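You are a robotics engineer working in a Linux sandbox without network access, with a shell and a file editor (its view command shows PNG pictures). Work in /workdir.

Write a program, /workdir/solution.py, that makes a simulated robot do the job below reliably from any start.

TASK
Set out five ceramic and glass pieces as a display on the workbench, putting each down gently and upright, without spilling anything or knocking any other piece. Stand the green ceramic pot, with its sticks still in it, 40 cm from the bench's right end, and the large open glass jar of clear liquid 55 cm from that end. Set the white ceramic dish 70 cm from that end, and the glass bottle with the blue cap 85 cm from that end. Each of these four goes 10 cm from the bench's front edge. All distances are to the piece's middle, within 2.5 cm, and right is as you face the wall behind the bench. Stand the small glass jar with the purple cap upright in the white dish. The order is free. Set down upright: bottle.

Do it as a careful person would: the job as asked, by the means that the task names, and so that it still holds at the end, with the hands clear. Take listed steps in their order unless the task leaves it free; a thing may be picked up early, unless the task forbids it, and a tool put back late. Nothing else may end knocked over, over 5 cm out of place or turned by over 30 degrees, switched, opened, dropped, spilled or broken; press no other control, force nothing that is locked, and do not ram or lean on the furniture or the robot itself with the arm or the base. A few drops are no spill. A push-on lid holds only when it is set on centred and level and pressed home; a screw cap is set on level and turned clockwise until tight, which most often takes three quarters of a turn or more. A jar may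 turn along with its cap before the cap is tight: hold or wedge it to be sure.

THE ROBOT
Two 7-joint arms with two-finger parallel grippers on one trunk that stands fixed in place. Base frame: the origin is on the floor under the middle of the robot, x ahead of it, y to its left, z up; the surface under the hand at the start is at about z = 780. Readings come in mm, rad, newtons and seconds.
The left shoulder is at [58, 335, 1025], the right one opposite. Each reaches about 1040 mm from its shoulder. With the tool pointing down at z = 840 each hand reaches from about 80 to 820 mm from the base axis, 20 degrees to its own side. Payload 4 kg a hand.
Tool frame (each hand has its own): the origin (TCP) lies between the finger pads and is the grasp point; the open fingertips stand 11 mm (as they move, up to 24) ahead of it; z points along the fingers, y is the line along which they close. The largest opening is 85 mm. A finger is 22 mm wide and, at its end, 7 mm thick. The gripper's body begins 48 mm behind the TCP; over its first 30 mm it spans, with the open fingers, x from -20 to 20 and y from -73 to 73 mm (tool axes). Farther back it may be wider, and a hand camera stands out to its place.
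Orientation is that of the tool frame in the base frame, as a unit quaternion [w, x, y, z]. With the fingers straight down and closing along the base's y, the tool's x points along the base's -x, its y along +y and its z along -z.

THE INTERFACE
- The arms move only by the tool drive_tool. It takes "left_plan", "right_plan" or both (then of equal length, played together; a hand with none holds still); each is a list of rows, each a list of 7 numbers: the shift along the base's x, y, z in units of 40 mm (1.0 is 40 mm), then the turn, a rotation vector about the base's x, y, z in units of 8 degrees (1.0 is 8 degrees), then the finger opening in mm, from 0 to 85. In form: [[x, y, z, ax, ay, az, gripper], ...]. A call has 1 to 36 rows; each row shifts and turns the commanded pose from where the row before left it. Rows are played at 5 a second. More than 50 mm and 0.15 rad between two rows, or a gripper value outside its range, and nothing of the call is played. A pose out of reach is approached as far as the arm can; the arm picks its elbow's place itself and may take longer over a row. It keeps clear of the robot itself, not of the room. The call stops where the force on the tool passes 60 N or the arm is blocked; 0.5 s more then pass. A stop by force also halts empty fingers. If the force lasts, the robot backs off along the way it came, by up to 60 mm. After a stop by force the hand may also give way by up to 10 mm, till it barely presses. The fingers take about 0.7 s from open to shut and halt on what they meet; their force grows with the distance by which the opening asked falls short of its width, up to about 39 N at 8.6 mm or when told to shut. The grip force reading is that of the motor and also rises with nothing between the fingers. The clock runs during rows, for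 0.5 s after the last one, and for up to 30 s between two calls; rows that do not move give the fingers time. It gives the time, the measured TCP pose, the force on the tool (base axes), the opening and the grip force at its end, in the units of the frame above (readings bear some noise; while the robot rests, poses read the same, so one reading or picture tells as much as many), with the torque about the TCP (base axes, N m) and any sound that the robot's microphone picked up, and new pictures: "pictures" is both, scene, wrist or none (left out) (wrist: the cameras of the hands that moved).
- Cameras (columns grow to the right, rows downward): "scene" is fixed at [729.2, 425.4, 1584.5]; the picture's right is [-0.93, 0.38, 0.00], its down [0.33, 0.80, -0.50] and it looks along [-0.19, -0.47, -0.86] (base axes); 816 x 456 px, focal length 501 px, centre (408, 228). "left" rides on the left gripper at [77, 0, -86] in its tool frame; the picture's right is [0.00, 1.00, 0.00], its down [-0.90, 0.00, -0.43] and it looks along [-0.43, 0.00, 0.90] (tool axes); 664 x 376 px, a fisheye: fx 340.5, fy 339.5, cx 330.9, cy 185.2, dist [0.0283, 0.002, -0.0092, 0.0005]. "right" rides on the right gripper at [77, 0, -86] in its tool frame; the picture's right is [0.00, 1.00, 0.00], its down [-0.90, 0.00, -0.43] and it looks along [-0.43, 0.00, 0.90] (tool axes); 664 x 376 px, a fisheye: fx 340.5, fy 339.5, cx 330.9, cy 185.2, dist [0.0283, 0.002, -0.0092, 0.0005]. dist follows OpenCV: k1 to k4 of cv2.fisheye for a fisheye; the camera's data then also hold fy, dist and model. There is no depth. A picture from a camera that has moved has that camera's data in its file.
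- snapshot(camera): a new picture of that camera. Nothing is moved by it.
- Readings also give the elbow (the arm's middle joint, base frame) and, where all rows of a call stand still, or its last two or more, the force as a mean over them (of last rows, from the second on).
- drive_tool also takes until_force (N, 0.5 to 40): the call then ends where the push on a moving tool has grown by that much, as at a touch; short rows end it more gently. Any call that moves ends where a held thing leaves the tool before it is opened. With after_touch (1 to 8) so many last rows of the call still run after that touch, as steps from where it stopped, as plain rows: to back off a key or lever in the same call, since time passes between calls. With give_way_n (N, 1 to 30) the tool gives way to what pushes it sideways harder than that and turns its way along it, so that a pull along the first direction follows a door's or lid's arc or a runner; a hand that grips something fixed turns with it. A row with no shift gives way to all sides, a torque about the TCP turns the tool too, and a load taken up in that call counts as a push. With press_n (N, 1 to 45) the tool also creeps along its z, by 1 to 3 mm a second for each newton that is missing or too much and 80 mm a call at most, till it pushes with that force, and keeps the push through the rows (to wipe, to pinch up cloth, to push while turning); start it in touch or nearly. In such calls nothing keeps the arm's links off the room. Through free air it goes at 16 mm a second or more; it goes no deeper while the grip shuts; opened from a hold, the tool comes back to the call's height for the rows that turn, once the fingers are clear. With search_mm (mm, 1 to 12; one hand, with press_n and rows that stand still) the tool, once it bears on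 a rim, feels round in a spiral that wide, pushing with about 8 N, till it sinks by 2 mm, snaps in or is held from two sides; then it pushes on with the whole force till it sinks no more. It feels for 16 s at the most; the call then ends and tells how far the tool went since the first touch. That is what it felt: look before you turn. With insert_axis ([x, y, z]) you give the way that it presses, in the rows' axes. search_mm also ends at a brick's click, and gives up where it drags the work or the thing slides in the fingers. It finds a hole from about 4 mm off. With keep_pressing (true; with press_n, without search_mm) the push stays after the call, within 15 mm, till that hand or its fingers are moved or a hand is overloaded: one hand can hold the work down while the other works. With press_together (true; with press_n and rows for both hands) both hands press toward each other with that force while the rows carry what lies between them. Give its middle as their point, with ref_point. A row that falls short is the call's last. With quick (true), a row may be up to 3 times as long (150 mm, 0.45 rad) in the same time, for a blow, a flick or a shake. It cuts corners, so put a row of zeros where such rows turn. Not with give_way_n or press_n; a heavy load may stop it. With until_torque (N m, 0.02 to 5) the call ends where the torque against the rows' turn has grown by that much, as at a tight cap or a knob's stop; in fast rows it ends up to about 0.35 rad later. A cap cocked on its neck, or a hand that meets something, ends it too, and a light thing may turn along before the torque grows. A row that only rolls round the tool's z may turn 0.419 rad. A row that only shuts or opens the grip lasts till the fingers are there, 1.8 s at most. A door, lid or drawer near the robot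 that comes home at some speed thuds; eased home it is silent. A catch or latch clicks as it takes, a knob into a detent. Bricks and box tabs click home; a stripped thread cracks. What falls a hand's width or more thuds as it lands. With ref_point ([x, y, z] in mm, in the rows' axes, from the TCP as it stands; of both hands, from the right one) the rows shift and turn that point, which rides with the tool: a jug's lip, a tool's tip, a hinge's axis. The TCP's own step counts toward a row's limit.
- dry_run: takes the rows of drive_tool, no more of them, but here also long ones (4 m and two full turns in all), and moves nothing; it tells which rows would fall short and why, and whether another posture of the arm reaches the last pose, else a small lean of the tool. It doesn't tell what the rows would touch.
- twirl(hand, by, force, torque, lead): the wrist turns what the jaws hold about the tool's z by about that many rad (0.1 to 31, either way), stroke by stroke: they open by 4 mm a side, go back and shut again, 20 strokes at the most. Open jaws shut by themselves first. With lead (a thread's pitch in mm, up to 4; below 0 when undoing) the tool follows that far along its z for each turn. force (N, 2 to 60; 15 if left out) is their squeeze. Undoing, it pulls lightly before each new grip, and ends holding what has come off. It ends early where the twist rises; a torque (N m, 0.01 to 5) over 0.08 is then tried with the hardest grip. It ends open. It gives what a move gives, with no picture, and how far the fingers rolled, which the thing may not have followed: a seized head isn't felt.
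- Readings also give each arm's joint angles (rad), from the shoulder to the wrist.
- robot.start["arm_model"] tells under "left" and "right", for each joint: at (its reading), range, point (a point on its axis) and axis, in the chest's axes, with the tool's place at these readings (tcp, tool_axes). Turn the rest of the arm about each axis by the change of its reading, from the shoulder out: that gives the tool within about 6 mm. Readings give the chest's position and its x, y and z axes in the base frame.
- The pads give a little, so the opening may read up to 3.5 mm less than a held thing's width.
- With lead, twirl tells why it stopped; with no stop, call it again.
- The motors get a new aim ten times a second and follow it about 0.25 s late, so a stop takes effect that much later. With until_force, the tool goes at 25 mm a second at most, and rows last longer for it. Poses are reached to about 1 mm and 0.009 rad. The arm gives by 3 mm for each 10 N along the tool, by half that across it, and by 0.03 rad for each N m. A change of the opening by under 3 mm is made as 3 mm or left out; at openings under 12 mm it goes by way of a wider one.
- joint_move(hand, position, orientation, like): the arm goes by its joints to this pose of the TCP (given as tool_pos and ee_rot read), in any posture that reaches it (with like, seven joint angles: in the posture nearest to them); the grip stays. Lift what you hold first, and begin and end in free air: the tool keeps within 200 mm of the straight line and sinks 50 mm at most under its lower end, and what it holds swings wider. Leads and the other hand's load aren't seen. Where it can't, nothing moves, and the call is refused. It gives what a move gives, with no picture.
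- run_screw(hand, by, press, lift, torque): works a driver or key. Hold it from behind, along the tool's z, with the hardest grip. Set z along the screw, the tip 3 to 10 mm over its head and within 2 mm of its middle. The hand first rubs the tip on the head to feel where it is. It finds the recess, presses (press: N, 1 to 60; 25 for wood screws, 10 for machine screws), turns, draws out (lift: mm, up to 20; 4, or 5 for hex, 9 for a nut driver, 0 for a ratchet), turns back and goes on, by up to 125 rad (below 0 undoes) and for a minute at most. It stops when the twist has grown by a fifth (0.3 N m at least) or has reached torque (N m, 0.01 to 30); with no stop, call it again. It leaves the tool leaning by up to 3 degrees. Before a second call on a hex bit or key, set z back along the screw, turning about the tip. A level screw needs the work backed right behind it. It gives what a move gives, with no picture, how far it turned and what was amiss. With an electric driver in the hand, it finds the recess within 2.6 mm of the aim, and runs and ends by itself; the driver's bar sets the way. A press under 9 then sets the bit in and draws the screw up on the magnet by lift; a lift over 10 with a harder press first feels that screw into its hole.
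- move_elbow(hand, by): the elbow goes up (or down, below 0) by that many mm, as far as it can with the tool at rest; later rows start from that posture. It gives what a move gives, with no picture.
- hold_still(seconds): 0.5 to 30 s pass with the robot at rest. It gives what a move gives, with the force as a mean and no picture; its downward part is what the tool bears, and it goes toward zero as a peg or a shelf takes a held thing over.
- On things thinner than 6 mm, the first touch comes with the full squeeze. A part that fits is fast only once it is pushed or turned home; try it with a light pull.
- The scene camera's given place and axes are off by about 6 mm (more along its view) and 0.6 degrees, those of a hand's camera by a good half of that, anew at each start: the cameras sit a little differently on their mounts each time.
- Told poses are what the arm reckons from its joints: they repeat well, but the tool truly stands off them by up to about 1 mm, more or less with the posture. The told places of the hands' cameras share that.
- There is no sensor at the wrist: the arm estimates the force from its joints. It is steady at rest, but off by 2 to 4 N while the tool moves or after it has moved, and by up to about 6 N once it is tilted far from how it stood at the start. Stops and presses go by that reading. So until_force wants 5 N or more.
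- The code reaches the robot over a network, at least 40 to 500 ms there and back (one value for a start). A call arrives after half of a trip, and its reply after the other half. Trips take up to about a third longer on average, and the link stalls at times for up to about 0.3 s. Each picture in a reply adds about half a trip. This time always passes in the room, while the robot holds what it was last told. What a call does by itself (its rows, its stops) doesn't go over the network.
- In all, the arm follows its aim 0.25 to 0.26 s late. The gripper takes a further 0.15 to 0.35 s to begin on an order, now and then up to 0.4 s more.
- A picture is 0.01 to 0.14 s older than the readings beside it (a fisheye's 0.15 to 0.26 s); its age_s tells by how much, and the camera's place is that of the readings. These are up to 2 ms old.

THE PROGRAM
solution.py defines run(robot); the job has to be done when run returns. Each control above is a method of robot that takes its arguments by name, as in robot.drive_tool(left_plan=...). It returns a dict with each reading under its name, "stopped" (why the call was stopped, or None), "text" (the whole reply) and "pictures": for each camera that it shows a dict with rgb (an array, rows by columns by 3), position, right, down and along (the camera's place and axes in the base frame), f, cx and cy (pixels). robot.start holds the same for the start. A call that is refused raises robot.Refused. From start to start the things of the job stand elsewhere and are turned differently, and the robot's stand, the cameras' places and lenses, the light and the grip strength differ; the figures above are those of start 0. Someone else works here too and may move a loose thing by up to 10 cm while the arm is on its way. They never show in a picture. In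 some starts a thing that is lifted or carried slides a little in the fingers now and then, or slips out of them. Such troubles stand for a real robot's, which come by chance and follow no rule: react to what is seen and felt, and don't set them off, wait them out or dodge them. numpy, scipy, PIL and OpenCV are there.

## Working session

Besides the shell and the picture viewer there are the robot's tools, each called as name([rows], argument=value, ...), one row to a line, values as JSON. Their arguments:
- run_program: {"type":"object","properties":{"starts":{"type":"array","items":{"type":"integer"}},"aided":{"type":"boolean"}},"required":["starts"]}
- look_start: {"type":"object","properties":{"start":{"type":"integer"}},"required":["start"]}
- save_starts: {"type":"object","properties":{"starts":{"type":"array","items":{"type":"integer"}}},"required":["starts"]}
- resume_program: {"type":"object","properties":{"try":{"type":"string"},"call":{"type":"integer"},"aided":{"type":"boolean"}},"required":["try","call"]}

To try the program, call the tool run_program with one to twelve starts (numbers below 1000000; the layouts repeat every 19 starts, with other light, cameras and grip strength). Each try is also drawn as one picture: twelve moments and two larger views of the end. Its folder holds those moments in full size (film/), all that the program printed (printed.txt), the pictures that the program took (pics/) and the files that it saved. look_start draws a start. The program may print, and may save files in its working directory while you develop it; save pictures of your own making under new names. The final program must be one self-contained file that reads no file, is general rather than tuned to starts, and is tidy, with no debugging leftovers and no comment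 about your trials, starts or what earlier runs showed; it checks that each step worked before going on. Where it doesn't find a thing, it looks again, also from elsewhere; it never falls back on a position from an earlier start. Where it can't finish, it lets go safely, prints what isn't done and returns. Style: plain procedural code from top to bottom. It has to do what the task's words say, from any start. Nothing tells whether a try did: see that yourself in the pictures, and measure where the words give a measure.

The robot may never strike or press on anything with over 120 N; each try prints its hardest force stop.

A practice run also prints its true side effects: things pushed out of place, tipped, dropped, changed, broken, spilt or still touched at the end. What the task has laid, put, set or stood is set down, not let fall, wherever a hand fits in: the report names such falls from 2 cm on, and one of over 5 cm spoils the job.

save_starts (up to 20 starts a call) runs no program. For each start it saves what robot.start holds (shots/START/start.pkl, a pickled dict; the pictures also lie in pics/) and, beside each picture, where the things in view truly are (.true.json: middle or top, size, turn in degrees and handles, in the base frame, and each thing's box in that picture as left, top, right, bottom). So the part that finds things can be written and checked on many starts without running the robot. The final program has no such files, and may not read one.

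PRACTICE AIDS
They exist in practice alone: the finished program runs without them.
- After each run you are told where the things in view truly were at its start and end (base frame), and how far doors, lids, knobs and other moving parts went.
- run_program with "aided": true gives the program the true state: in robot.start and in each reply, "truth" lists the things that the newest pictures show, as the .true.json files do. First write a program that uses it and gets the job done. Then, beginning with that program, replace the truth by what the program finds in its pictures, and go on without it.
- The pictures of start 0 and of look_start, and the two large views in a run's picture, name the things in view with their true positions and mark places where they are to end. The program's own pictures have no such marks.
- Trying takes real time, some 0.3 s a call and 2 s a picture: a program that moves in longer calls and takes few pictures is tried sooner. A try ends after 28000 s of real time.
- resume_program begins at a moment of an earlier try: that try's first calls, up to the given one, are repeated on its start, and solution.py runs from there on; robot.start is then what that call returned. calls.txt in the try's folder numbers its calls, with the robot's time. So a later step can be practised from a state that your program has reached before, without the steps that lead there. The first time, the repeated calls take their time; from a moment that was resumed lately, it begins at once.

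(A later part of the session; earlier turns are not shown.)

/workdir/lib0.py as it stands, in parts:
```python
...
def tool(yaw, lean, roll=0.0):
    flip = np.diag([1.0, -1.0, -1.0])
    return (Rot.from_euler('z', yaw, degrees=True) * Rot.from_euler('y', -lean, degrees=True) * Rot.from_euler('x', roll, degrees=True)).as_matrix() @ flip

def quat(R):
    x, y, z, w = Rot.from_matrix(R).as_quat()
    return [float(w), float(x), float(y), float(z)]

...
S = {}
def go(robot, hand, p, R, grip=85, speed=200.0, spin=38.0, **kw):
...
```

View /tmp/a.png

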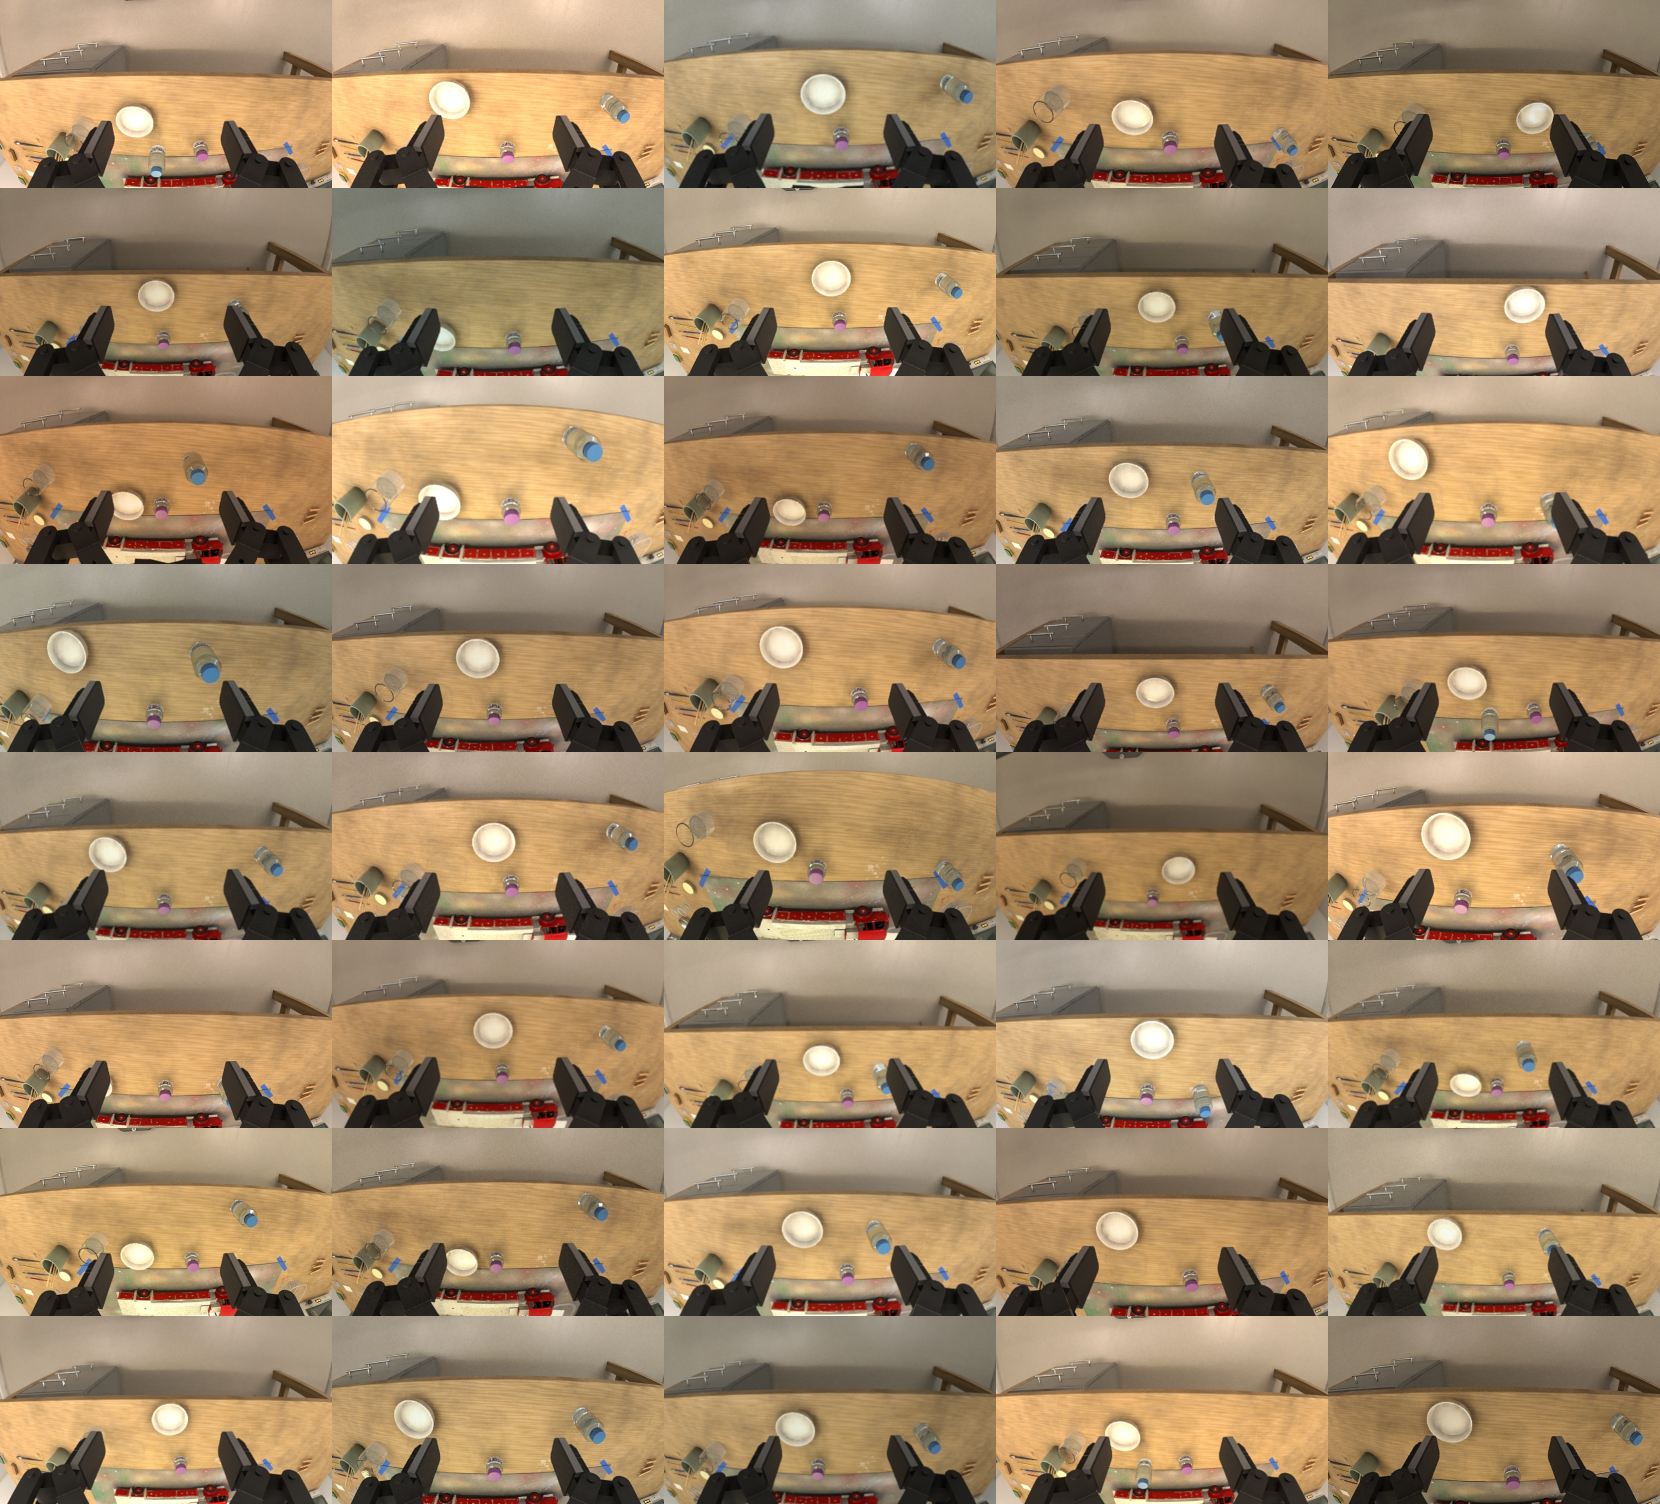

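```bash
cd /workdir && python3 - <<'EOF'
import json,pickle,numpy as np
seen={}
for s in range(59):
    T={}
    for c in ['scene','left','right']:
        for t in json.load(open(f'shots/{s}/pics/000_{c}.true.json'))['things']: T[t['name']]=t
    top=np.array(T['workbench']['top']); o=np.array([top[0]-130,top[1]-950,780])
    for k,t in T.items():
        if k not in seen and 'centre' in t:
            seen[k]=1; print(s,k,np.array(t['centre'])-o,t.get('size'),t.get('foot_top_z'))
def ray(s,u,v):
    p=pickle.load(open(f'shots/{s}/start.pkl','rb'))['pictures']['scene']
    top=[t for t in json.load(open(f'shots/{s}/pics/000_scene.true.json'))['things'] if t['name']=='workbench'][0]['top']
    d=p['along']+p['right']*(u-p['cx'])/p['f']+p['down']*(v-p['cy'])/p['f']
    return p['position']-np.array([top[0]-130,top[1]-950,780]),d/np.linalg.norm(d)
def tri(obs):
    A=0;b=0
    for o in obs:
        c,d=ray(*o);M=np.eye(3)-np.outer(d,d);A=A+M;b=b+M@c
    x=np.linalg.solve(A,b)
    return x.round(),[round(np.linalg.norm(np.cross(x-ray(*o)[0],ray(*o)[1]))) for o in obs]
print('magnifier handle',tri([(1,678,12),(3,647,35),(4,681,60),(7,155,268),(16,112,135)]))
print('magnifier head',tri([(1,735,18),(3,692,38),(4,725,58),(16,45,118)]))
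print('lamp',tri([(3,790,175),(4,805,95),(6,70,295),(11,790,265)]))
EOF
cat lib0.py > solution.py; cat >> solution.py <<'EOF'

def run(robot):
    S['r'] = robot.start
    T = {t['name']: t for t in robot.start['truth']}
    data = []
    rng = np.random.default_rng(int(robot.start['left_tool_pos'][0] * 10))
    def snap(cam, tag):
        r = robot.snapshot(camera=cam)
        for t in r['truth']: T[t['name']] = t
        data.append(dict(tag=tag, cam=cam, pic=r['pictures'][cam], truth=list(T.values()), state={k: v for k, v in S['r'].items() if k not in ('pictures', 'truth')}))
    for hand, y in (('right', -380), ('left', 400)):
        r = robot.joint_move(hand=hand, position=[520, y, 1070], orientation=quat(tool(0, 25)), like=[0, 0.1, 0, 1.9, 0, 0.7, 0])
        S['r'] = {**S['r'], **r}
        snap(hand, 'first')
    fx = T['workbench']['top'][0] - 130
    for hand, ys in (('right', (-600, -350, -150)), ('left', (600, 430, 240, 50))):
        for y in ys:
            r = go(robot, hand, [fx + 110, y, 1070], tool(0, 25))
            snap(hand, 'survey')
        for name in (('rinsing jar', 'brush pot') if hand == 'right' else ('thinner dish', 'cement jar', 'thinner bottle')):
            c = np.array(T[name]['centre'])
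            go(robot, hand, [c[0] - 40, c[1], 980], tool(0, 25))
            snap(hand, 'hover ' + name)
            c = np.array(T[name]['centre'])
            yaw = rng.uniform(-30, 50) * (1 if hand == 'right' else -1)
            lean = rng.choice([15, 25]) if c[0] < 700 else 25
            h = {'brush pot': 135, 'rinsing jar': 125, 'thinner dish': 125, 'cement jar': 125, 'thinner bottle': 130}[name]
            go(robot, hand, [c[0], c[1], 780 + h + 25], tool(yaw, lean))
            snap(hand, 'above ' + name)
            go(robot, hand, [c[0], c[1], 980], tool(yaw, lean))
        go(robot, hand, [480, ys[0] * 0.8, 1070], tool(0, 25))
    snap('scene', 'scene')
    pickle.dump(data, open('data.pkl', 'wb'))
EOF
sed -i "s/^    print(hand, 'err'.*$//" solution.py
```

```text
0 brush pot [220. 520.  42.] [66.0, 66.0, 85.0] [780.0, 865.0]
0 rinsing jar [153. 616.  43.] [64.0, 64.0, 86.0] [780.0, 866.0]
0 thinner dish [121. 775.  12.] [100.0, 98.0, 25.0] [780.0, 805.0]
0 thinner bottle [240. 832.  46.] [48.0, 48.0, 93.0] [780.0, 873.0]
0 cement jar [220. 960.  26.] [42.0, 42.0, 53.0] [780.0, 833.0]
0 stirring stick [235. 531.  67.] [6.0, 2.0, 135.0] [788.0, 907.0]
0 thinner bottle cap [240. 832.  90.] [30.0, 30.0, 12.0] [864.0, 876.0]
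0 cement jar cap [220. 960.  50.] [33.0, 33.0, 12.0] [824.0, 836.0]
0 wax tin [325. 500.   7.] [52.0, 52.0, 15.0] [780.0, 795.0]
0 dusting brush [277. 296.   5.] [179.0, 18.0, 15.0] [774.0, 796.0]
0 cement brush [315. 319.   3.] [172.0, 7.0, 6.0] [778.0, 787.0]
0 wide paint brush [350. 318.   4.] [174.0, 9.0, 8.0] [778.0, 790.0]
1 front left wheel [ 365. 1084.   24.] None None
6 boom rest [ 408. 1034.   74.] [3.0, 42.0, 27.0] [841.0, 868.0]
6 model fire truck [410. 931.  44.] [452.0, 101.0, 66.0] [790.0, 857.0]
6 truck cab [ 407. 1108.   61.] [111.0, 99.0, 76.0] [803.0, 879.0]
21 buffing sponge [315.  45.  10.] None None
30 rear left wheel [378. 805.  24.] None None
45 fine paint brush [382. 319.   3.] [172.0, 7.0, 6.0] [778.0, 787.0]
magnifier handle (array([ 326., 1241.,  457.]), [2, 3, 6, 8, 8])
magnifier head (array([ 414., 1236.,  476.]), [5, 6, 2, 2])
lamp (array([611., 849., 537.]), [7, 13, 14, 1])
```

run_program(starts=[20,25,29,30,31,37,41,42,43,47,21,57], aided=true)

```text
start 20: the program ran to its end; ended at 73 s after 46 calls; force stops 0; side effects: none; picture: runs/007_start20/film.png
truly, at the start (base frame, mm): brush pot middle [750.0, -160.0, 822.0], turned -90.0 degrees; workbench top [660.0, 270.0, 780.0], turned -90.0 degrees; rinsing jar middle [769.0, -15.0, 823.0], turned -1.0 degrees; thinner dish middle [592.0, 137.0, 792.0], turned 144.0 degrees; thinner bottle middle [600.0, 554.0, 826.0], turned 106.0 degrees; cement jar middle [750.0, 280.0, 806.0], turned -90.0 degrees; cement jar cap middle [750.0, 280.0, 830.0], turned -90.0 degrees; thinner bottle cap middle [600.0, 554.0, 870.0], turned 106.0 degrees
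truly, at the end (base frame, mm): brush pot middle [750.0, -160.0, 822.0], turned -90.0 degrees; workbench top [660.0, 270.0, 780.0], turned -90.0 degrees; rinsing jar middle [769.0, -15.0, 823.0], turned -1.0 degrees; thinner dish middle [592.0, 137.0, 792.0], turned 144.0 degrees; thinner bottle middle [600.0, 554.0, 826.0], turned 106.0 degrees; cement jar middle [750.0, 280.0, 806.0], turned -90.0 degrees; thinner bottle cap middle [600.0, 554.0, 870.0], turned 106.0 degrees; cement jar cap middle [750.0, 280.0, 830.0], turned -90.0 degrees; dusting brush middle [807.0, -384.0, 785.0], turned -89.0 degrees
truly, parts that move: rear left wheel turns from 0 (shut) to 360 (open) degrees: -0 at the start, -0 to -0 on the way, -0 at the end; front left wheel turns from 0 (shut) to 360 (open) degrees: -0 at the start, -0 to -0 on the way, -0 at the end; clothes peg leg turns from 0 (shut) to 14 (open) degrees: -0 at the start, -0 to -0 on the way, -0 at the end; clothes peg leg turns from 0 (shut) to 14 (open) degrees: -0 at the start, -0 to -0 on the way, -0 at the end; clothes peg leg turns from 0 (shut) to 14 (open) degrees: -0 at the start, -0 to -0 on the way, -0 at the end

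start 25: the program ran to its end; ended at 83 s after 46 calls; force stops 0; side effects: none; picture: runs/007_start25/film.png
truly, at the start (base frame, mm): brush pot middle [700.0, -260.0, 822.0], turned -90.0 degrees; workbench top [610.0, 170.0, 780.0], turned -90.0 degrees; rinsing jar middle [611.0, -161.0, 823.0], turned -41.0 degrees; thinner dish middle [697.0, -29.0, 792.0], turned -90.0 degrees; thinner bottle middle [698.0, 362.0, 826.0], turned -29.0 degrees; cement jar middle [700.0, 180.0, 806.0], turned -90.0 degrees; stirring stick middle [715.0, -249.0, 847.0], turned -86.0 degrees; stirring stick middle [715.0, -271.0, 847.0], turned -94.0 degrees; stirring stick middle [717.0, -260.0, 846.0], turned -90.0 degrees; cement jar cap middle [700.0, 180.0, 830.0], turned -90.0 degrees; thinner bottle cap middle [698.0, 362.0, 870.0], turned -29.0 degrees; wax tin middle [805.0, -280.0, 787.0], turned -90.0 degrees
truly, at the end (base frame, mm): brush pot middle [700.0, -260.0, 822.0], turned -90.0 degrees; workbench top [610.0, 170.0, 780.0], turned -90.0 degrees; rinsing jar middle [611.0, -161.0, 823.0], turned -41.0 degrees; thinner dish middle [697.0, -29.0, 792.0], turned -90.0 degrees; thinner bottle middle [698.0, 362.0, 826.0], turned -29.0 degrees; cement jar middle [700.0, 180.0, 806.0], turned -90.0 degrees; thinner bottle cap middle [698.0, 362.0, 870.0], turned -29.0 degrees; stirring stick middle [715.0, -271.0, 847.0], turned -94.0 degrees; stirring stick middle [717.0, -260.0, 846.0], turned -90.0 degrees; stirring stick middle [715.0, -249.0, 847.0], turned -86.0 degrees; dusting brush middle [757.0, -484.0, 785.0], turned -89.0 degrees; cement brush middle [795.0, -461.0, 783.0], turned -92.0 degrees; cement jar cap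 middle [700.0, 180.0, 830.0], turned -90.0 degrees
truly, parts that move: front left wheel turns from 0 (shut) to 360 (open) degrees: -0 at the start, -0 to -0 on the way, -0 at the end; rear left wheel turns from 0 (shut) to 360 (open) degrees: -0 at the start, -0 to -0 on the way, -0 at the end; clothes peg leg turns from 0 (shut) to 14 (open) degrees: -0 at the start, -0 to -0 on the way, -0 at the end; clothes peg leg turns from 0 (shut) to 14 (open) degrees: -0 at the start, -0 to -0 on the way, -0 at the end; clothes peg leg turns from 0 (shut) to 14 (open) degrees: -0 at the start, -0 to -0 on the way, -0 at the end

start 29: the program ran to its end; ended at 84 s after 46 calls; force stops 0; side effects: none; picture: runs/007_start29/film.png
truly, at the start (base frame, mm): brush pot middle [700.0, -210.0, 822.0], turned -90.0 degrees; workbench top [610.0, 220.0, 780.0], turned -90.0 degrees; rinsing jar middle [612.0, -114.0, 823.0], turned -105.0 degrees; thinner dish middle [702.0, 131.0, 792.0], turned -110.0 degrees; thinner bottle middle [572.0, 305.0, 826.0], turned 27.0 degrees; cement jar middle [700.0, 230.0, 806.0], turned -90.0 degrees; thinner bottle cap middle [572.0, 305.0, 870.0], turned 27.0 degrees; stirring stick middle [715.0, -221.0, 847.0], turned -94.0 degrees; stirring stick middle [715.0, -199.0, 847.0], turned -86.0 degrees; stirring stick middle [717.0, -210.0, 846.0], turned -90.0 degrees; cement jar cap middle [700.0, 230.0, 830.0], turned -90.0 degrees; wax tin middle [805.0, -230.0, 787.0], turned -90.0 degrees; dusting brush middle [757.0, -434.0, 785.0], turned -89.0 degrees; cement brush middle [795.0, -411.0, 783.0], turned -92.0 degrees; wide paint brush middle [830.0, -412.0, 784.0], turned -86.0 degrees
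truly, at the end (base frame, mm): brush pot middle [700.0, -210.0, 822.0], turned -90.0 degrees; workbench top [610.0, 220.0, 780.0], turned -90.0 degrees; rinsing jar middle [612.0, -114.0, 823.0], turned -105.0 degrees; thinner dish middle [702.0, 131.0, 792.0], turned -110.0 degrees; thinner bottle middle [572.0, 305.0, 826.0], turned 27.0 degrees; cement jar middle [700.0, 230.0, 806.0], turned -90.0 degrees; thinner bottle cap middle [572.0, 305.0, 870.0], turned 27.0 degrees; dusting brush middle [757.0, -434.0, 785.0], turned -89.0 degrees; cement jar cap middle [700.0, 230.0, 830.0], turned -90.0 degrees; stirring stick middle [715.0, -221.0, 847.0], turned -94.0 degrees; stirring stick middle [717.0, -210.0, 846.0], turned -90.0 degrees; stirring stick middle [715.0, -199.0, 847.0], turned -86.0 degrees; cement brush middle [795.0, -411.0, 783.0], turned -92.0 degrees
truly, parts that move: front left wheel turns from 0 (shut) to 360 (open) degrees: -0 at the start, -0 to -0 on the way, -0 at the end; rear left wheel turns from 0 (shut) to 360 (open) degrees: -0 at the start, -0 to -0 on the way, -0 at the end; clothes peg leg turns from 0 (shut) to 14 (open) degrees: -0 at the start, -0 to -0 on the way, -0 at the end; clothes peg leg turns from 0 (shut) to 14 (open) degrees: -0 at the start, -0 to -0 on the way, -0 at the end

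start 30: the program ran to its end; ended at 71 s after 46 calls; force stops 0; side effects: none; picture: runs/007_start30/film.png
truly, at the start (base frame, mm): brush pot middle [650.0, -160.0, 822.0], turned -90.0 degrees; workbench top [560.0, 270.0, 780.0], turned -90.0 degrees; rinsing jar middle [593.0, -4.0, 823.0], turned -104.0 degrees; thinner dish middle [637.0, 117.0, 792.0], turned 33.0 degrees; thinner bottle middle [486.0, 401.0, 826.0], turned -40.0 degrees; cement jar middle [650.0, 280.0, 806.0], turned -90.0 degrees; thinner bottle cap middle [486.0, 401.0, 870.0], turned -40.0 degrees; cement jar cap middle [650.0, 280.0, 830.0], turned -90.0 degrees; stirring stick middle [665.0, -149.0, 847.0], turned -86.0 degrees; stirring stick middle [665.0, -171.0, 847.0], turned -94.0 degrees; stirring stick middle [667.0, -160.0, 846.0], turned -90.0 degrees; model fire truck middle [840.0, 251.0, 824.0], turned -89.0 degrees; boom rest middle [838.0, 353.0, 854.0], turned -89.0 degrees; rear left wheel middle [808.0, 125.0, 804.0], turned to -0.0 degrees (shut 0.0, open 360.0); front left wheel middle [795.0, 404.0, 804.0], turned to -0.0 degrees (shut 0.0, open 360.0); truck cab middle [837.0, 428.0, 841.0], turned -89.0 degrees
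truly, at the end (base frame, mm): brush pot middle [650.0, -160.0, 822.0], turned -90.0 degrees; workbench top [560.0, 270.0, 780.0], turned -90.0 degrees; rinsing jar middle [593.0, -4.0, 823.0], turned -104.0 degrees; thinner dish middle [637.0, 117.0, 792.0], turned 33.0 degrees; thinner bottle middle [486.0, 401.0, 826.0], turned -40.0 degrees; cement jar middle [650.0, 280.0, 806.0], turned -90.0 degrees; thinner bottle cap middle [486.0, 401.0, 870.0], turned -40.0 degrees; cement jar cap middle [650.0, 280.0, 830.0], turned -90.0 degrees; dusting brush middle [707.0, -384.0, 785.0], turned -89.0 degrees; cement brush middle [745.0, -361.0, 783.0], turned -92.0 degrees; buffing sponge middle [745.0, -635.0, 790.0]; front left wheel middle [795.0, 404.0, 804.0], turned to -0.0 degrees (shut 0.0, open 360.0); truck cab middle [837.0, 428.0, 841.0], turned -89.0 degrees; stirring stick middle [665.0, -171.0, 847.0], turned -94.0 degrees; magnifier head middle [852.0, 568.0, 1254.0], turned to -0.0 degrees (shut -15.0, open 60.0); wide paint brush middle [780.0, -362.0, 784.0], turned -86.0 degrees
truly, parts that move: rear left wheel turns from 0 (shut) to 360 (open) degrees: -0 at the start, -0 to -0 on the way, -0 at the end; front left wheel turns from 0 (shut) to 360 (open) degrees: -0 at the start, -0 to -0 on the way, -0 at the end; magnifier head turns from -15 (shut) to 60 (open) degrees: -0 at the start, -0 to -0 on the way, -0 at the end

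start 31: the program ran to its end; ended at 77 s after 46 calls; force stops 0; side effects: none; picture: runs/007_start31/film.png
truly, at the start (base frame, mm): brush pot middle [700.0, -160.0, 822.0], turned -90.0 degrees; workbench top [610.0, 270.0, 780.0], turned -90.0 degrees; rinsing jar middle [641.0, -71.0, 823.0], turned -166.0 degrees; thinner dish middle [711.0, 176.0, 794.0], turned 96.0 degrees; thinner bottle middle [522.0, 519.0, 826.0], turned -158.0 degrees; cement jar middle [700.0, 280.0, 806.0], turned -90.0 degrees; stirring stick middle [715.0, -149.0, 847.0], turned -86.0 degrees; stirring stick middle [717.0, -160.0, 846.0], turned -90.0 degrees; stirring stick middle [715.0, -171.0, 847.0], turned -94.0 degrees; thinner bottle cap middle [522.0, 519.0, 870.0], turned -158.0 degrees; cement jar cap middle [700.0, 280.0, 830.0], turned -90.0 degrees; wax tin middle [805.0, -180.0, 787.0], turned -90.0 degrees; cement brush middle [795.0, -361.0, 783.0], turned -92.0 degrees; dusting brush middle [757.0, -384.0, 785.0], turned -89.0 degrees
truly, at the end (base frame, mm): brush pot middle [700.0, -160.0, 822.0], turned -90.0 degrees; workbench top [610.0, 270.0, 780.0], turned -90.0 degrees; rinsing jar middle [641.0, -71.0, 823.0], turned -166.0 degrees; thinner dish middle [711.0, 176.0, 794.0], turned 96.0 degrees; thinner bottle middle [522.0, 519.0, 826.0], turned -158.0 degrees; cement jar middle [700.0, 280.0, 806.0], turned -90.0 degrees; thinner bottle cap middle [522.0, 519.0, 870.0], turned -158.0 degrees; cement jar cap middle [700.0, 280.0, 830.0], turned -90.0 degrees; dusting brush middle [757.0, -384.0, 785.0], turned -89.0 degrees; cement brush middle [795.0, -361.0, 783.0], turned -92.0 degrees; stirring stick middle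 [715.0, -171.0, 847.0], turned -94.0 degrees; buffing sponge middle [795.0, -635.0, 790.0]
truly, parts that move: front left wheel turns from 0 (shut) to 360 (open) degrees: -0 at the start, -0 to -0 on the way, -0 at the end; rear left wheel turns from 0 (shut) to 360 (open) degrees: -0 at the start, -0 to -0 on the way, -0 at the end; rear right wheel turns from 0 (shut) to 360 (open) degrees: -0 at the start, -0 to -0 on the way, -0 at the end; clothes peg leg turns from 0 (shut) to 14 (open) degrees: -0 at the start, -0 to -0 on the way, -0 at the end; front right wheel turns from 0 (shut) to 360 (open) degrees: -0 at the start, -0 to -0 on the way, -0 at the end

start 37: the program ran to its end; ended at 67 s after 46 calls; force stops 0; side effects: none; picture: runs/007_start37/film.png
truly, at the start (base frame, mm): brush pot middle [750.0, -210.0, 822.0], turned -90.0 degrees; workbench top [660.0, 220.0, 780.0], turned -90.0 degrees; rinsing jar middle [715.0, -105.0, 823.0], turned -103.0 degrees; thinner dish middle [619.0, 177.0, 792.0], turned 108.0 degrees; thinner bottle middle [637.0, 523.0, 826.0], turned 176.0 degrees; cement jar middle [750.0, 230.0, 806.0], turned -90.0 degrees; cement jar cap middle [750.0, 230.0, 830.0], turned -90.0 degrees; thinner bottle cap middle [637.0, 523.0, 870.0], turned 176.0 degrees
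truly, at the end (base frame, mm): brush pot middle [750.0, -210.0, 822.0], turned -90.0 degrees; workbench top [660.0, 220.0, 780.0], turned -90.0 degrees; rinsing jar middle [715.0, -105.0, 823.0], turned -103.0 degrees; thinner dish middle [619.0, 177.0, 792.0], turned 108.0 degrees; thinner bottle middle [637.0, 523.0, 826.0], turned 176.0 degrees; cement jar middle [750.0, 230.0, 806.0], turned -90.0 degrees; thinner bottle cap middle [637.0, 523.0, 870.0], turned 176.0 degrees; dusting brush middle [807.0, -434.0, 785.0], turned -89.0 degrees; cement jar cap middle [750.0, 230.0, 830.0], turned -90.0 degrees; stirring stick middle [765.0, -221.0, 847.0], turned -94.0 degrees
truly, parts that move: rear left wheel turns from 0 (shut) to 360 (open) degrees: -0 at the start, -0 to -0 on the way, -0 at the end; clothes peg leg turns from 0 (shut) to 14 (open) degrees: -0 at the start, -0 to -0 on the way, -0 at the end; clothes peg leg turns from 0 (shut) to 14 (open) degrees: -0 at the start, -0 to -0 on the way, -0 at the end; clothes peg leg turns from 0 (shut) to 14 (open) degrees: -0 at the start, -0 to -0 on the way, -0 at the end; front left wheel turns from 0 (shut) to 360 (open) degrees: -0 at the start, -0 to -0 on the way, -0 at the end

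start 41: the program ran to its end; ended at 64 s after 46 calls; force stops 0; side effects: none; picture: runs/007_start41/film.png
truly, at the start (base frame, mm): brush pot middle [650.0, -260.0, 822.0], turned -90.0 degrees; workbench top [560.0, 170.0, 780.0], turned -90.0 degrees; rinsing jar middle [530.0, -106.0, 823.0], turned -160.0 degrees; thinner dish middle [580.0, 88.0, 792.0], turned 174.0 degrees; thinner bottle middle [663.0, 529.0, 826.0], turned -139.0 degrees; cement jar middle [650.0, 180.0, 806.0], turned -90.0 degrees; cement jar cap middle [650.0, 180.0, 830.0], turned -90.0 degrees; stirring stick middle [665.0, -249.0, 847.0], turned -86.0 degrees; stirring stick middle [667.0, -260.0, 846.0], turned -90.0 degrees; stirring stick middle [665.0, -271.0, 847.0], turned -94.0 degrees; boom rest middle [838.0, 254.0, 854.0], turned -89.0 degrees; front left wheel middle [795.0, 304.0, 804.0], turned to -0.0 degrees (shut 0.0, open 360.0); thinner bottle cap middle [663.0, 529.0, 870.0], turned -139.0 degrees; model fire truck middle [840.0, 151.0, 824.0], turned -89.0 degrees; truck cab middle [837.0, 328.0, 841.0], turned -89.0 degrees; rear left wheel middle [808.0, 25.0, 804.0], turned to -0.0 degrees (shut 0.0, open 360.0)
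truly, at the end (base frame, mm): brush pot middle [650.0, -260.0, 822.0], turned -90.0 degrees; workbench top [560.0, 170.0, 780.0], turned -90.0 degrees; rinsing jar middle [530.0, -106.0, 823.0], turned -160.0 degrees; thinner dish middle [580.0, 88.0, 792.0], turned 174.0 degrees; thinner bottle middle [663.0, 529.0, 826.0], turned -139.0 degrees; cement jar middle [650.0, 180.0, 806.0], turned -90.0 degrees; thinner bottle cap middle [663.0, 529.0, 870.0], turned -139.0 degrees; stirring stick middle [665.0, -271.0, 847.0], turned -94.0 degrees; dusting brush middle [707.0, -484.0, 785.0], turned -89.0 degrees; stirring stick middle [667.0, -260.0, 846.0], turned -90.0 degrees; stirring stick middle [665.0, -249.0, 847.0], turned -86.0 degrees; cement brush middle [745.0, -461.0, 783.0], turned -92.0 degrees; magnifier head middle [851.0, 468.0, 1254.0], turned to -0.0 degrees (shut -15.0, open 60.0); wide paint brush middle [780.0, -462.0, 784.0], turned -86.0 degrees; cement jar cap middle [650.0, 180.0, 830.0], turned -90.0 degrees; fine paint brush middle [812.0, -461.0, 783.0], turned -89.0 degrees
truly, parts that move: front left wheel turns from 0 (shut) to 360 (open) degrees: -0 at the start, -0 to -0 on the way, -0 at the end; rear left wheel turns from 0 (shut) to 360 (open) degrees: -0 at the start, -0 to -0 on the way, -0 at the end; magnifier head turns from -15 (shut) to 60 (open) degrees: -0 at the start, -0 to -0 on the way, -0 at the end; clothes peg leg turns from 0 (shut) to 14 (open) degrees: -0 at the start, -0 to -0 on the way, -0 at the end; clothes peg leg turns from 0 (shut) to 14 (open) degrees: -0 at the start, -0 to -0 on the way, -0 at the end

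start 42: the program ran to its end; ended at 70 s after 46 calls; force stops 0; side effects: none; picture: runs/007_start42/film.png
truly, at the start (base frame, mm): brush pot middle [700.0, -210.0, 822.0], turned -90.0 degrees; workbench top [610.0, 220.0, 780.0], turned -90.0 degrees; rinsing jar middle [595.0, -20.0, 823.0], turned 79.0 degrees; thinner dish middle [597.0, 310.0, 792.0], turned -161.0 degrees; thinner bottle middle [696.0, 499.0, 826.0], turned -172.0 degrees; cement jar middle [700.0, 230.0, 806.0], turned -90.0 degrees; cement jar cap middle [700.0, 230.0, 830.0], turned -90.0 degrees
truly, at the end (base frame, mm): brush pot middle [700.0, -210.0, 822.0], turned -90.0 degrees; workbench top [610.0, 220.0, 780.0], turned -90.0 degrees; rinsing jar middle [595.0, -20.0, 823.0], turned 79.0 degrees; thinner dish middle [597.0, 310.0, 792.0], turned -161.0 degrees; thinner bottle middle [696.0, 499.0, 826.0], turned -172.0 degrees; cement jar middle [700.0, 230.0, 806.0], turned -90.0 degrees; thinner bottle cap middle [696.0, 499.0, 870.0], turned -172.0 degrees; dusting brush middle [757.0, -434.0, 785.0], turned -89.0 degrees; cement jar cap middle [700.0, 230.0, 830.0], turned -90.0 degrees; stirring stick middle [715.0, -221.0, 847.0], turned -94.0 degrees; stirring stick middle [717.0, -210.0, 846.0], turned -90.0 degrees; stirring stick middle [715.0, -199.0, 847.0], turned -86.0 degrees; cement brush middle [795.0, -411.0, 783.0], turned -92.0 degrees
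truly, parts that move: front left wheel turns from 0 (shut) to 360 (open) degrees: -0 at the start, -0 to -0 on the way, -0 at the end; rear left wheel turns from 0 (shut) to 360 (open) degrees: -0 at the start, -0 to -0 on the way, -0 at the end; magnifier head turns from -15 (shut) to 60 (open) degrees: -0 at the start, -0 to -0 on the way, -0 at the end; clothes peg leg turns from 0 (shut) to 14 (open) degrees: -0 at the start, -0 to -0 on the way, -0 at the end; clothes peg leg turns from 0 (shut) to 14 (open) degrees: -0 at the start, -0 to -0 on the way, -0 at the end

start 43: the program ran to its end; ended at 73 s after 46 calls; force stops 0; side effects: none; picture: runs/007_start43/film.png
truly, at the start (base frame, mm): brush pot middle [750.0, -260.0, 822.0], turned -90.0 degrees; workbench top [660.0, 170.0, 780.0], turned -90.0 degrees; rinsing jar middle [719.0, -72.0, 823.0], turned 115.0 degrees; thinner dish middle [587.0, 160.0, 792.0], turned 141.0 degrees; thinner bottle middle [632.0, 401.0, 826.0], turned -169.0 degrees; cement jar middle [750.0, 180.0, 806.0], turned -90.0 degrees; thinner bottle cap middle [632.0, 401.0, 870.0], turned -169.0 degrees; cement jar cap middle [750.0, 180.0, 830.0], turned -90.0 degrees; front left wheel middle [895.0, 304.0, 804.0], turned to -0.0 degrees (shut 0.0, open 360.0); boom rest middle [938.0, 254.0, 854.0], turned -89.0 degrees; truck cab middle [937.0, 328.0, 841.0], turned -89.0 degrees
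truly, at the end (base frame, mm): brush pot middle [750.0, -260.0, 822.0], turned -90.0 degrees; workbench top [660.0, 170.0, 780.0], turned -90.0 degrees; rinsing jar middle [719.0, -72.0, 823.0], turned 115.0 degrees; thinner dish middle [587.0, 160.0, 792.0], turned 141.0 degrees; thinner bottle middle [632.0, 401.0, 826.0], turned -169.0 degrees; cement jar middle [750.0, 180.0, 806.0], turned -90.0 degrees; thinner bottle cap middle [632.0, 401.0, 870.0], turned -169.0 degrees; stirring stick middle [765.0, -271.0, 847.0], turned -94.0 degrees; stirring stick middle [767.0, -260.0, 846.0], turned -90.0 degrees; stirring stick middle [765.0, -249.0, 847.0], turned -86.0 degrees; dusting brush middle [807.0, -484.0, 785.0], turned -89.0 degrees
truly, parts that move: front left wheel turns from 0 (shut) to 360 (open) degrees: -0 at the start, -0 to -0 on the way, -0 at the end; rear left wheel turns from 0 (shut) to 360 (open) degrees: -0 at the start, -0 to -0 on the way, -0 at the end; clothes peg leg turns from 0 (shut) to 14 (open) degrees: -0 at the start, -0 to -0 on the way, -0 at the end; magnifier head turns from -15 (shut) to 60 (open) degrees: -0 at the start, -0 to -0 on the way, -0 at the end; clothes peg leg turns from 0 (shut) to 14 (open) degrees: -0 at the start, -0 to -0 on the way, -0 at the end; clothes peg leg turns from 0 (shut) to 14 (open) degrees: -0 at the start, -0 to -0 on the way, -0 at the end

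start 47: the program ran to its end; ended at 69 s after 46 calls; force stops 0; side effects: none; picture: runs/007_start47/film.png
truly, at the start (base frame, mm): brush pot middle [750.0, -210.0, 822.0], turned -90.0 degrees; workbench top [660.0, 220.0, 780.0], turned -90.0 degrees; rinsing jar middle [764.0, -78.0, 823.0], turned 92.0 degrees; thinner dish middle [579.0, 249.0, 792.0], turned -40.0 degrees; thinner bottle middle [762.0, 387.0, 826.0], turned 33.0 degrees; cement jar middle [750.0, 230.0, 806.0], turned -90.0 degrees; cement jar cap middle [750.0, 230.0, 830.0], turned -90.0 degrees; thinner bottle cap middle [762.0, 387.0, 870.0], turned 33.0 degrees
truly, at the end (base frame, mm): brush pot middle [750.0, -210.0, 822.0], turned -90.0 degrees; workbench top [660.0, 220.0, 780.0], turned -90.0 degrees; rinsing jar middle [764.0, -78.0, 823.0], turned 92.0 degrees; thinner dish middle [579.0, 249.0, 792.0], turned -40.0 degrees; thinner bottle middle [762.0, 387.0, 826.0], turned 33.0 degrees; cement jar middle [750.0, 230.0, 806.0], turned -90.0 degrees; thinner bottle cap middle [762.0, 387.0, 870.0], turned 33.0 degrees; dusting brush middle [807.0, -434.0, 785.0], turned -89.0 degrees; cement jar cap middle [750.0, 230.0, 830.0], turned -90.0 degrees; stirring stick middle [765.0, -222.0, 847.0], turned -94.0 degrees
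truly, parts that move: rear left wheel turns from 0 (shut) to 360 (open) degrees: -0 at the start, -0 to -0 on the way, -0 at the end; clothes peg leg turns from 0 (shut) to 14 (open) degrees: -0 at the start, -0 to -0 on the way, -0 at the end; clothes peg leg turns from 0 (shut) to 14 (open) degrees: -0 at the start, -0 to -0 on the way, -0 at the end; clothes peg leg turns from 0 (shut) to 14 (open) degrees: -0 at the start, -0 to -0 on the way, -0 at the end; front left wheel turns from 0 (shut) to 360 (open) degrees: -0 at the start, -0 to -0 on the way, -0 at the end; front right wheel turns from 0 (shut) to 360 (open) degrees: -0 at the start, -0 to -0 on the way, -0 at the end

start 21: the program ran to its end; ended at 68 s after 46 calls; force stops 0; side effects: none; picture: runs/007_start21/film.png
truly, at the start (base frame, mm): brush pot middle [700.0, -160.0, 822.0], turned -90.0 degrees; workbench top [610.0, 270.0, 780.0], turned -90.0 degrees; rinsing jar middle [678.0, -1.0, 823.0], turned -99.0 degrees; thinner dish middle [578.0, 235.0, 792.0], turned 49.0 degrees; thinner bottle middle [549.0, 561.0, 826.0], turned 23.0 degrees; cement jar middle [700.0, 280.0, 806.0], turned -90.0 degrees; cement jar cap middle [700.0, 280.0, 830.0], turned -90.0 degrees; thinner bottle cap middle [549.0, 561.0, 870.0], turned 23.0 degrees; buffing sponge middle [795.0, -635.0, 790.0]
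truly, at the end (base frame, mm): brush pot middle [700.0, -160.0, 822.0], turned -90.0 degrees; workbench top [610.0, 270.0, 780.0], turned -90.0 degrees; rinsing jar middle [678.0, -1.0, 823.0], turned -99.0 degrees; thinner dish middle [578.0, 235.0, 792.0], turned 49.0 degrees; thinner bottle middle [549.0, 561.0, 826.0], turned 23.0 degrees; cement jar middle [700.0, 280.0, 806.0], turned -90.0 degrees; thinner bottle cap middle [549.0, 561.0, 870.0], turned 23.0 degrees; cement jar cap middle [700.0, 280.0, 830.0], turned -90.0 degrees; dusting brush middle [757.0, -384.0, 785.0], turned -89.0 degrees; cement brush middle [795.0, -361.0, 783.0], turned -92.0 degrees; stirring stick middle [715.0, -171.0, 847.0], turned -94.0 degrees; buffing sponge middle [795.0, -635.0, 790.0]
truly, parts that move: front left wheel turns from 0 (shut) to 360 (open) degrees: -0 at the start, -0 to -0 on the way, -0 at the end; rear left wheel turns from 0 (shut) to 360 (open) degrees: -0 at the start, -0 to -0 on the way, -0 at the end; clothes peg leg turns from 0 (shut) to 14 (open) degrees: -0 at the start, -0 to -0 on the way, -0 at the end; clothes peg leg turns from 0 (shut) to 14 (open) degrees: -0 at the start, -0 to -0 on the way, -0 at the end; clothes peg leg turns from 0 (shut) to 14 (open) degrees: -0 at the start, -0 to -0 on the way, -0 at the end

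start 57: the program ran to its end; ended at 75 s after 46 calls; force stops 0; side effects: none; picture: runs/007_start57/film.png
truly, at the start (base frame, mm): brush pot middle [700.0, -160.0, 822.0], turned -90.0 degrees; workbench top [610.0, 270.0, 780.0], turned -90.0 degrees; rinsing jar middle [633.0, -64.0, 823.0], turned -133.0 degrees; thinner dish middle [601.0, 95.0, 792.0], turned -11.0 degrees; thinner bottle middle [720.0, 152.0, 826.0], turned -80.0 degrees; cement jar middle [700.0, 280.0, 806.0], turned -90.0 degrees; stirring stick middle [715.0, -149.0, 847.0], turned -86.0 degrees; thinner bottle cap middle [720.0, 152.0, 870.0], turned -80.0 degrees; stirring stick middle [715.0, -171.0, 847.0], turned -94.0 degrees; stirring stick middle [717.0, -160.0, 846.0], turned -90.0 degrees; cement jar cap middle [700.0, 280.0, 830.0], turned -90.0 degrees
truly, at the end (base frame, mm): brush pot middle [700.0, -160.0, 822.0], turned -90.0 degrees; workbench top [610.0, 270.0, 780.0], turned -90.0 degrees; rinsing jar middle [633.0, -64.0, 823.0], turned -133.0 degrees; thinner dish middle [601.0, 95.0, 792.0], turned -11.0 degrees; thinner bottle middle [720.0, 152.0, 826.0], turned -80.0 degrees; cement jar middle [700.0, 280.0, 806.0], turned -90.0 degrees; cement jar cap middle [700.0, 280.0, 830.0], turned -90.0 degrees; dusting brush middle [757.0, -384.0, 785.0], turned -89.0 degrees; cement brush middle [795.0, -361.0, 783.0], turned -92.0 degrees; stirring stick middle [715.0, -171.0, 847.0], turned -94.0 degrees; buffing sponge middle [795.0, -635.0, 790.0]
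truly, parts that move: front left wheel turns from 0 (shut) to 360 (open) degrees: -0 at the start, -0 to -0 on the way, -0 at the end; rear left wheel turns from 0 (shut) to 360 (open) degrees: -0 at the start, -0 to -0 on the way, -0 at the end; clothes peg leg turns from 0 (shut) to 14 (open) degrees: -0 at the start, -0 to -0 on the way, -0 at the end
```

```bash
cd /workdir && cat > per0.py <<'EOF'
import pickle, glob, numpy as np, cv2
WOOD = np.array([200.0, 160.0, 105.0], np.float32)

def wood_colour(rgb):
    pixels = rgb[::4, ::4].reshape(-1, 3) + 1.0
    pixels = pixels[pixels.sum(axis=1) > 150]
    hue = np.log(pixels[:, :2] / pixels[:, 1:])
    warmth = hue.sum(axis=1)
    low, high = np.percentile(warmth, [75, 90])
    centre = np.median(hue[(warmth >= low) & (warmth <= high)], axis=0)
    return np.median(pixels[np.linalg.norm(hue - centre, axis=1) < 0.1], axis=0)

def make_view(picture, shift=np.zeros(3), axes=None):
    rgb = picture['rgb'].astype(np.float32)
    if axes is None: axes = np.array([picture['right'], picture['down'], picture['along']])
    return {'image': rgb * (WOOD / wood_colour(rgb)), 'axes': axes, 'eye': picture['position'] + shift @ axes, 'lens': picture}

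def project(view, points):
    lens = view['lens']
    local = (points - view['eye']) @ view['axes'].T
    aside = np.hypot(local[..., 0], local[..., 1]) + 1e-9
    angle = np.minimum(np.arctan2(aside, local[..., 2]), 1.4)
    bent = angle * np.polyval([*lens['dist'][::-1], 1.0], angle ** 2) / aside
    return lens['cx'] + lens['f'] * bent * local[..., 0], lens['cy'] + lens['fy'] * bent * local[..., 1]

def sample(view, points):
    u, v = project(view, points)
    return cv2.remap(view['image'], u.astype(np.float32), v.astype(np.float32), cv2.INTER_LINEAR)

def grid(xs, ys, z):
    x, y = np.meshgrid(xs, ys, indexing='ij')
    return np.dstack([x, y, np.full_like(x, z, dtype=float)])
NAMES = {'brush pot': 85, 'rinsing jar': 86, 'thinner dish': 25, 'thinner bottle': 96, 'cement jar': 56}
def load(pat='runs/007_start*'):
    return {f.split('/')[1]: pickle.load(open(f, 'rb')) for f in sorted(glob.glob(pat + '/data.pkl'))}
EOF
python3 - <<'EOF'
from per0 import *
A=load()
rows=[]
for k,D in A.items():
    row=[]
    for n,h in NAMES.items():
        c=[t for t in D[-1]['truth'] if t['name']==n][0]['centre']
        S=sorted([d for d in D if d['tag']=='survey'],key=lambda d:np.linalg.norm(d['pic']['position'][:2]-c[:2]))[:1]
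        for d in S+[d for d in D if d['tag'].endswith(n) and (d['tag'][0]=='a' or n=='rinsing jar')]:
            v=make_view(d['pic'])
            r=np.arange(-65,65,.8)
            row.append(sample(v,grid(c[0]-r,c[1]-r,780+h)))
    rows.append(np.hstack(row))
    print(k,[wood_colour(d['pic']['rgb'].astype(np.float32)).astype(int).tolist() for d in D if d['cam']=='right'][::2])
cv2.imwrite('/tmp/a.png',np.vstack(rows)[...,::-1].clip(0,255).astype(np.uint8))
EOF
```

```text
007_start20 [[223, 177, 122], [194, 153, 105], [190, 150, 102], [197, 156, 106]]
007_start21 [[182, 150, 107], [183, 150, 107], [171, 139, 98], [177, 144, 102]]
007_start25 [[201, 161, 109], [201, 161, 108], [186, 149, 99], [191, 153, 102]]
007_start29 [[173, 137, 91], [176, 139, 92], [163, 129, 84], [145, 114, 74]]
007_start30 [[203, 166, 117], [224, 183, 129], [208, 170, 118], [206, 168, 117]]
007_start31 [[172, 132, 85], [175, 134, 87], [179, 137, 88], [185, 142, 92]]
007_start37 [[181, 139, 96], [161, 123, 84], [174, 133, 91], [172, 131, 90]]
007_start41 [[171, 136, 89], [169, 134, 88], [162, 129, 84], [172, 136, 89]]
007_start42 [[166, 129, 85], [181, 140, 93], [169, 131, 86], [176, 136, 90]]
007_start43 [[175, 137, 89], [177, 138, 91], [180, 141, 92], [169, 131, 86]]
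007_start47 [[230, 185, 130], [200, 160, 112], [197, 158, 109], [186, 148, 103]]
007_start57 [[171, 140, 97], [171, 140, 97], [192, 157, 108], [168, 137, 93]]
```

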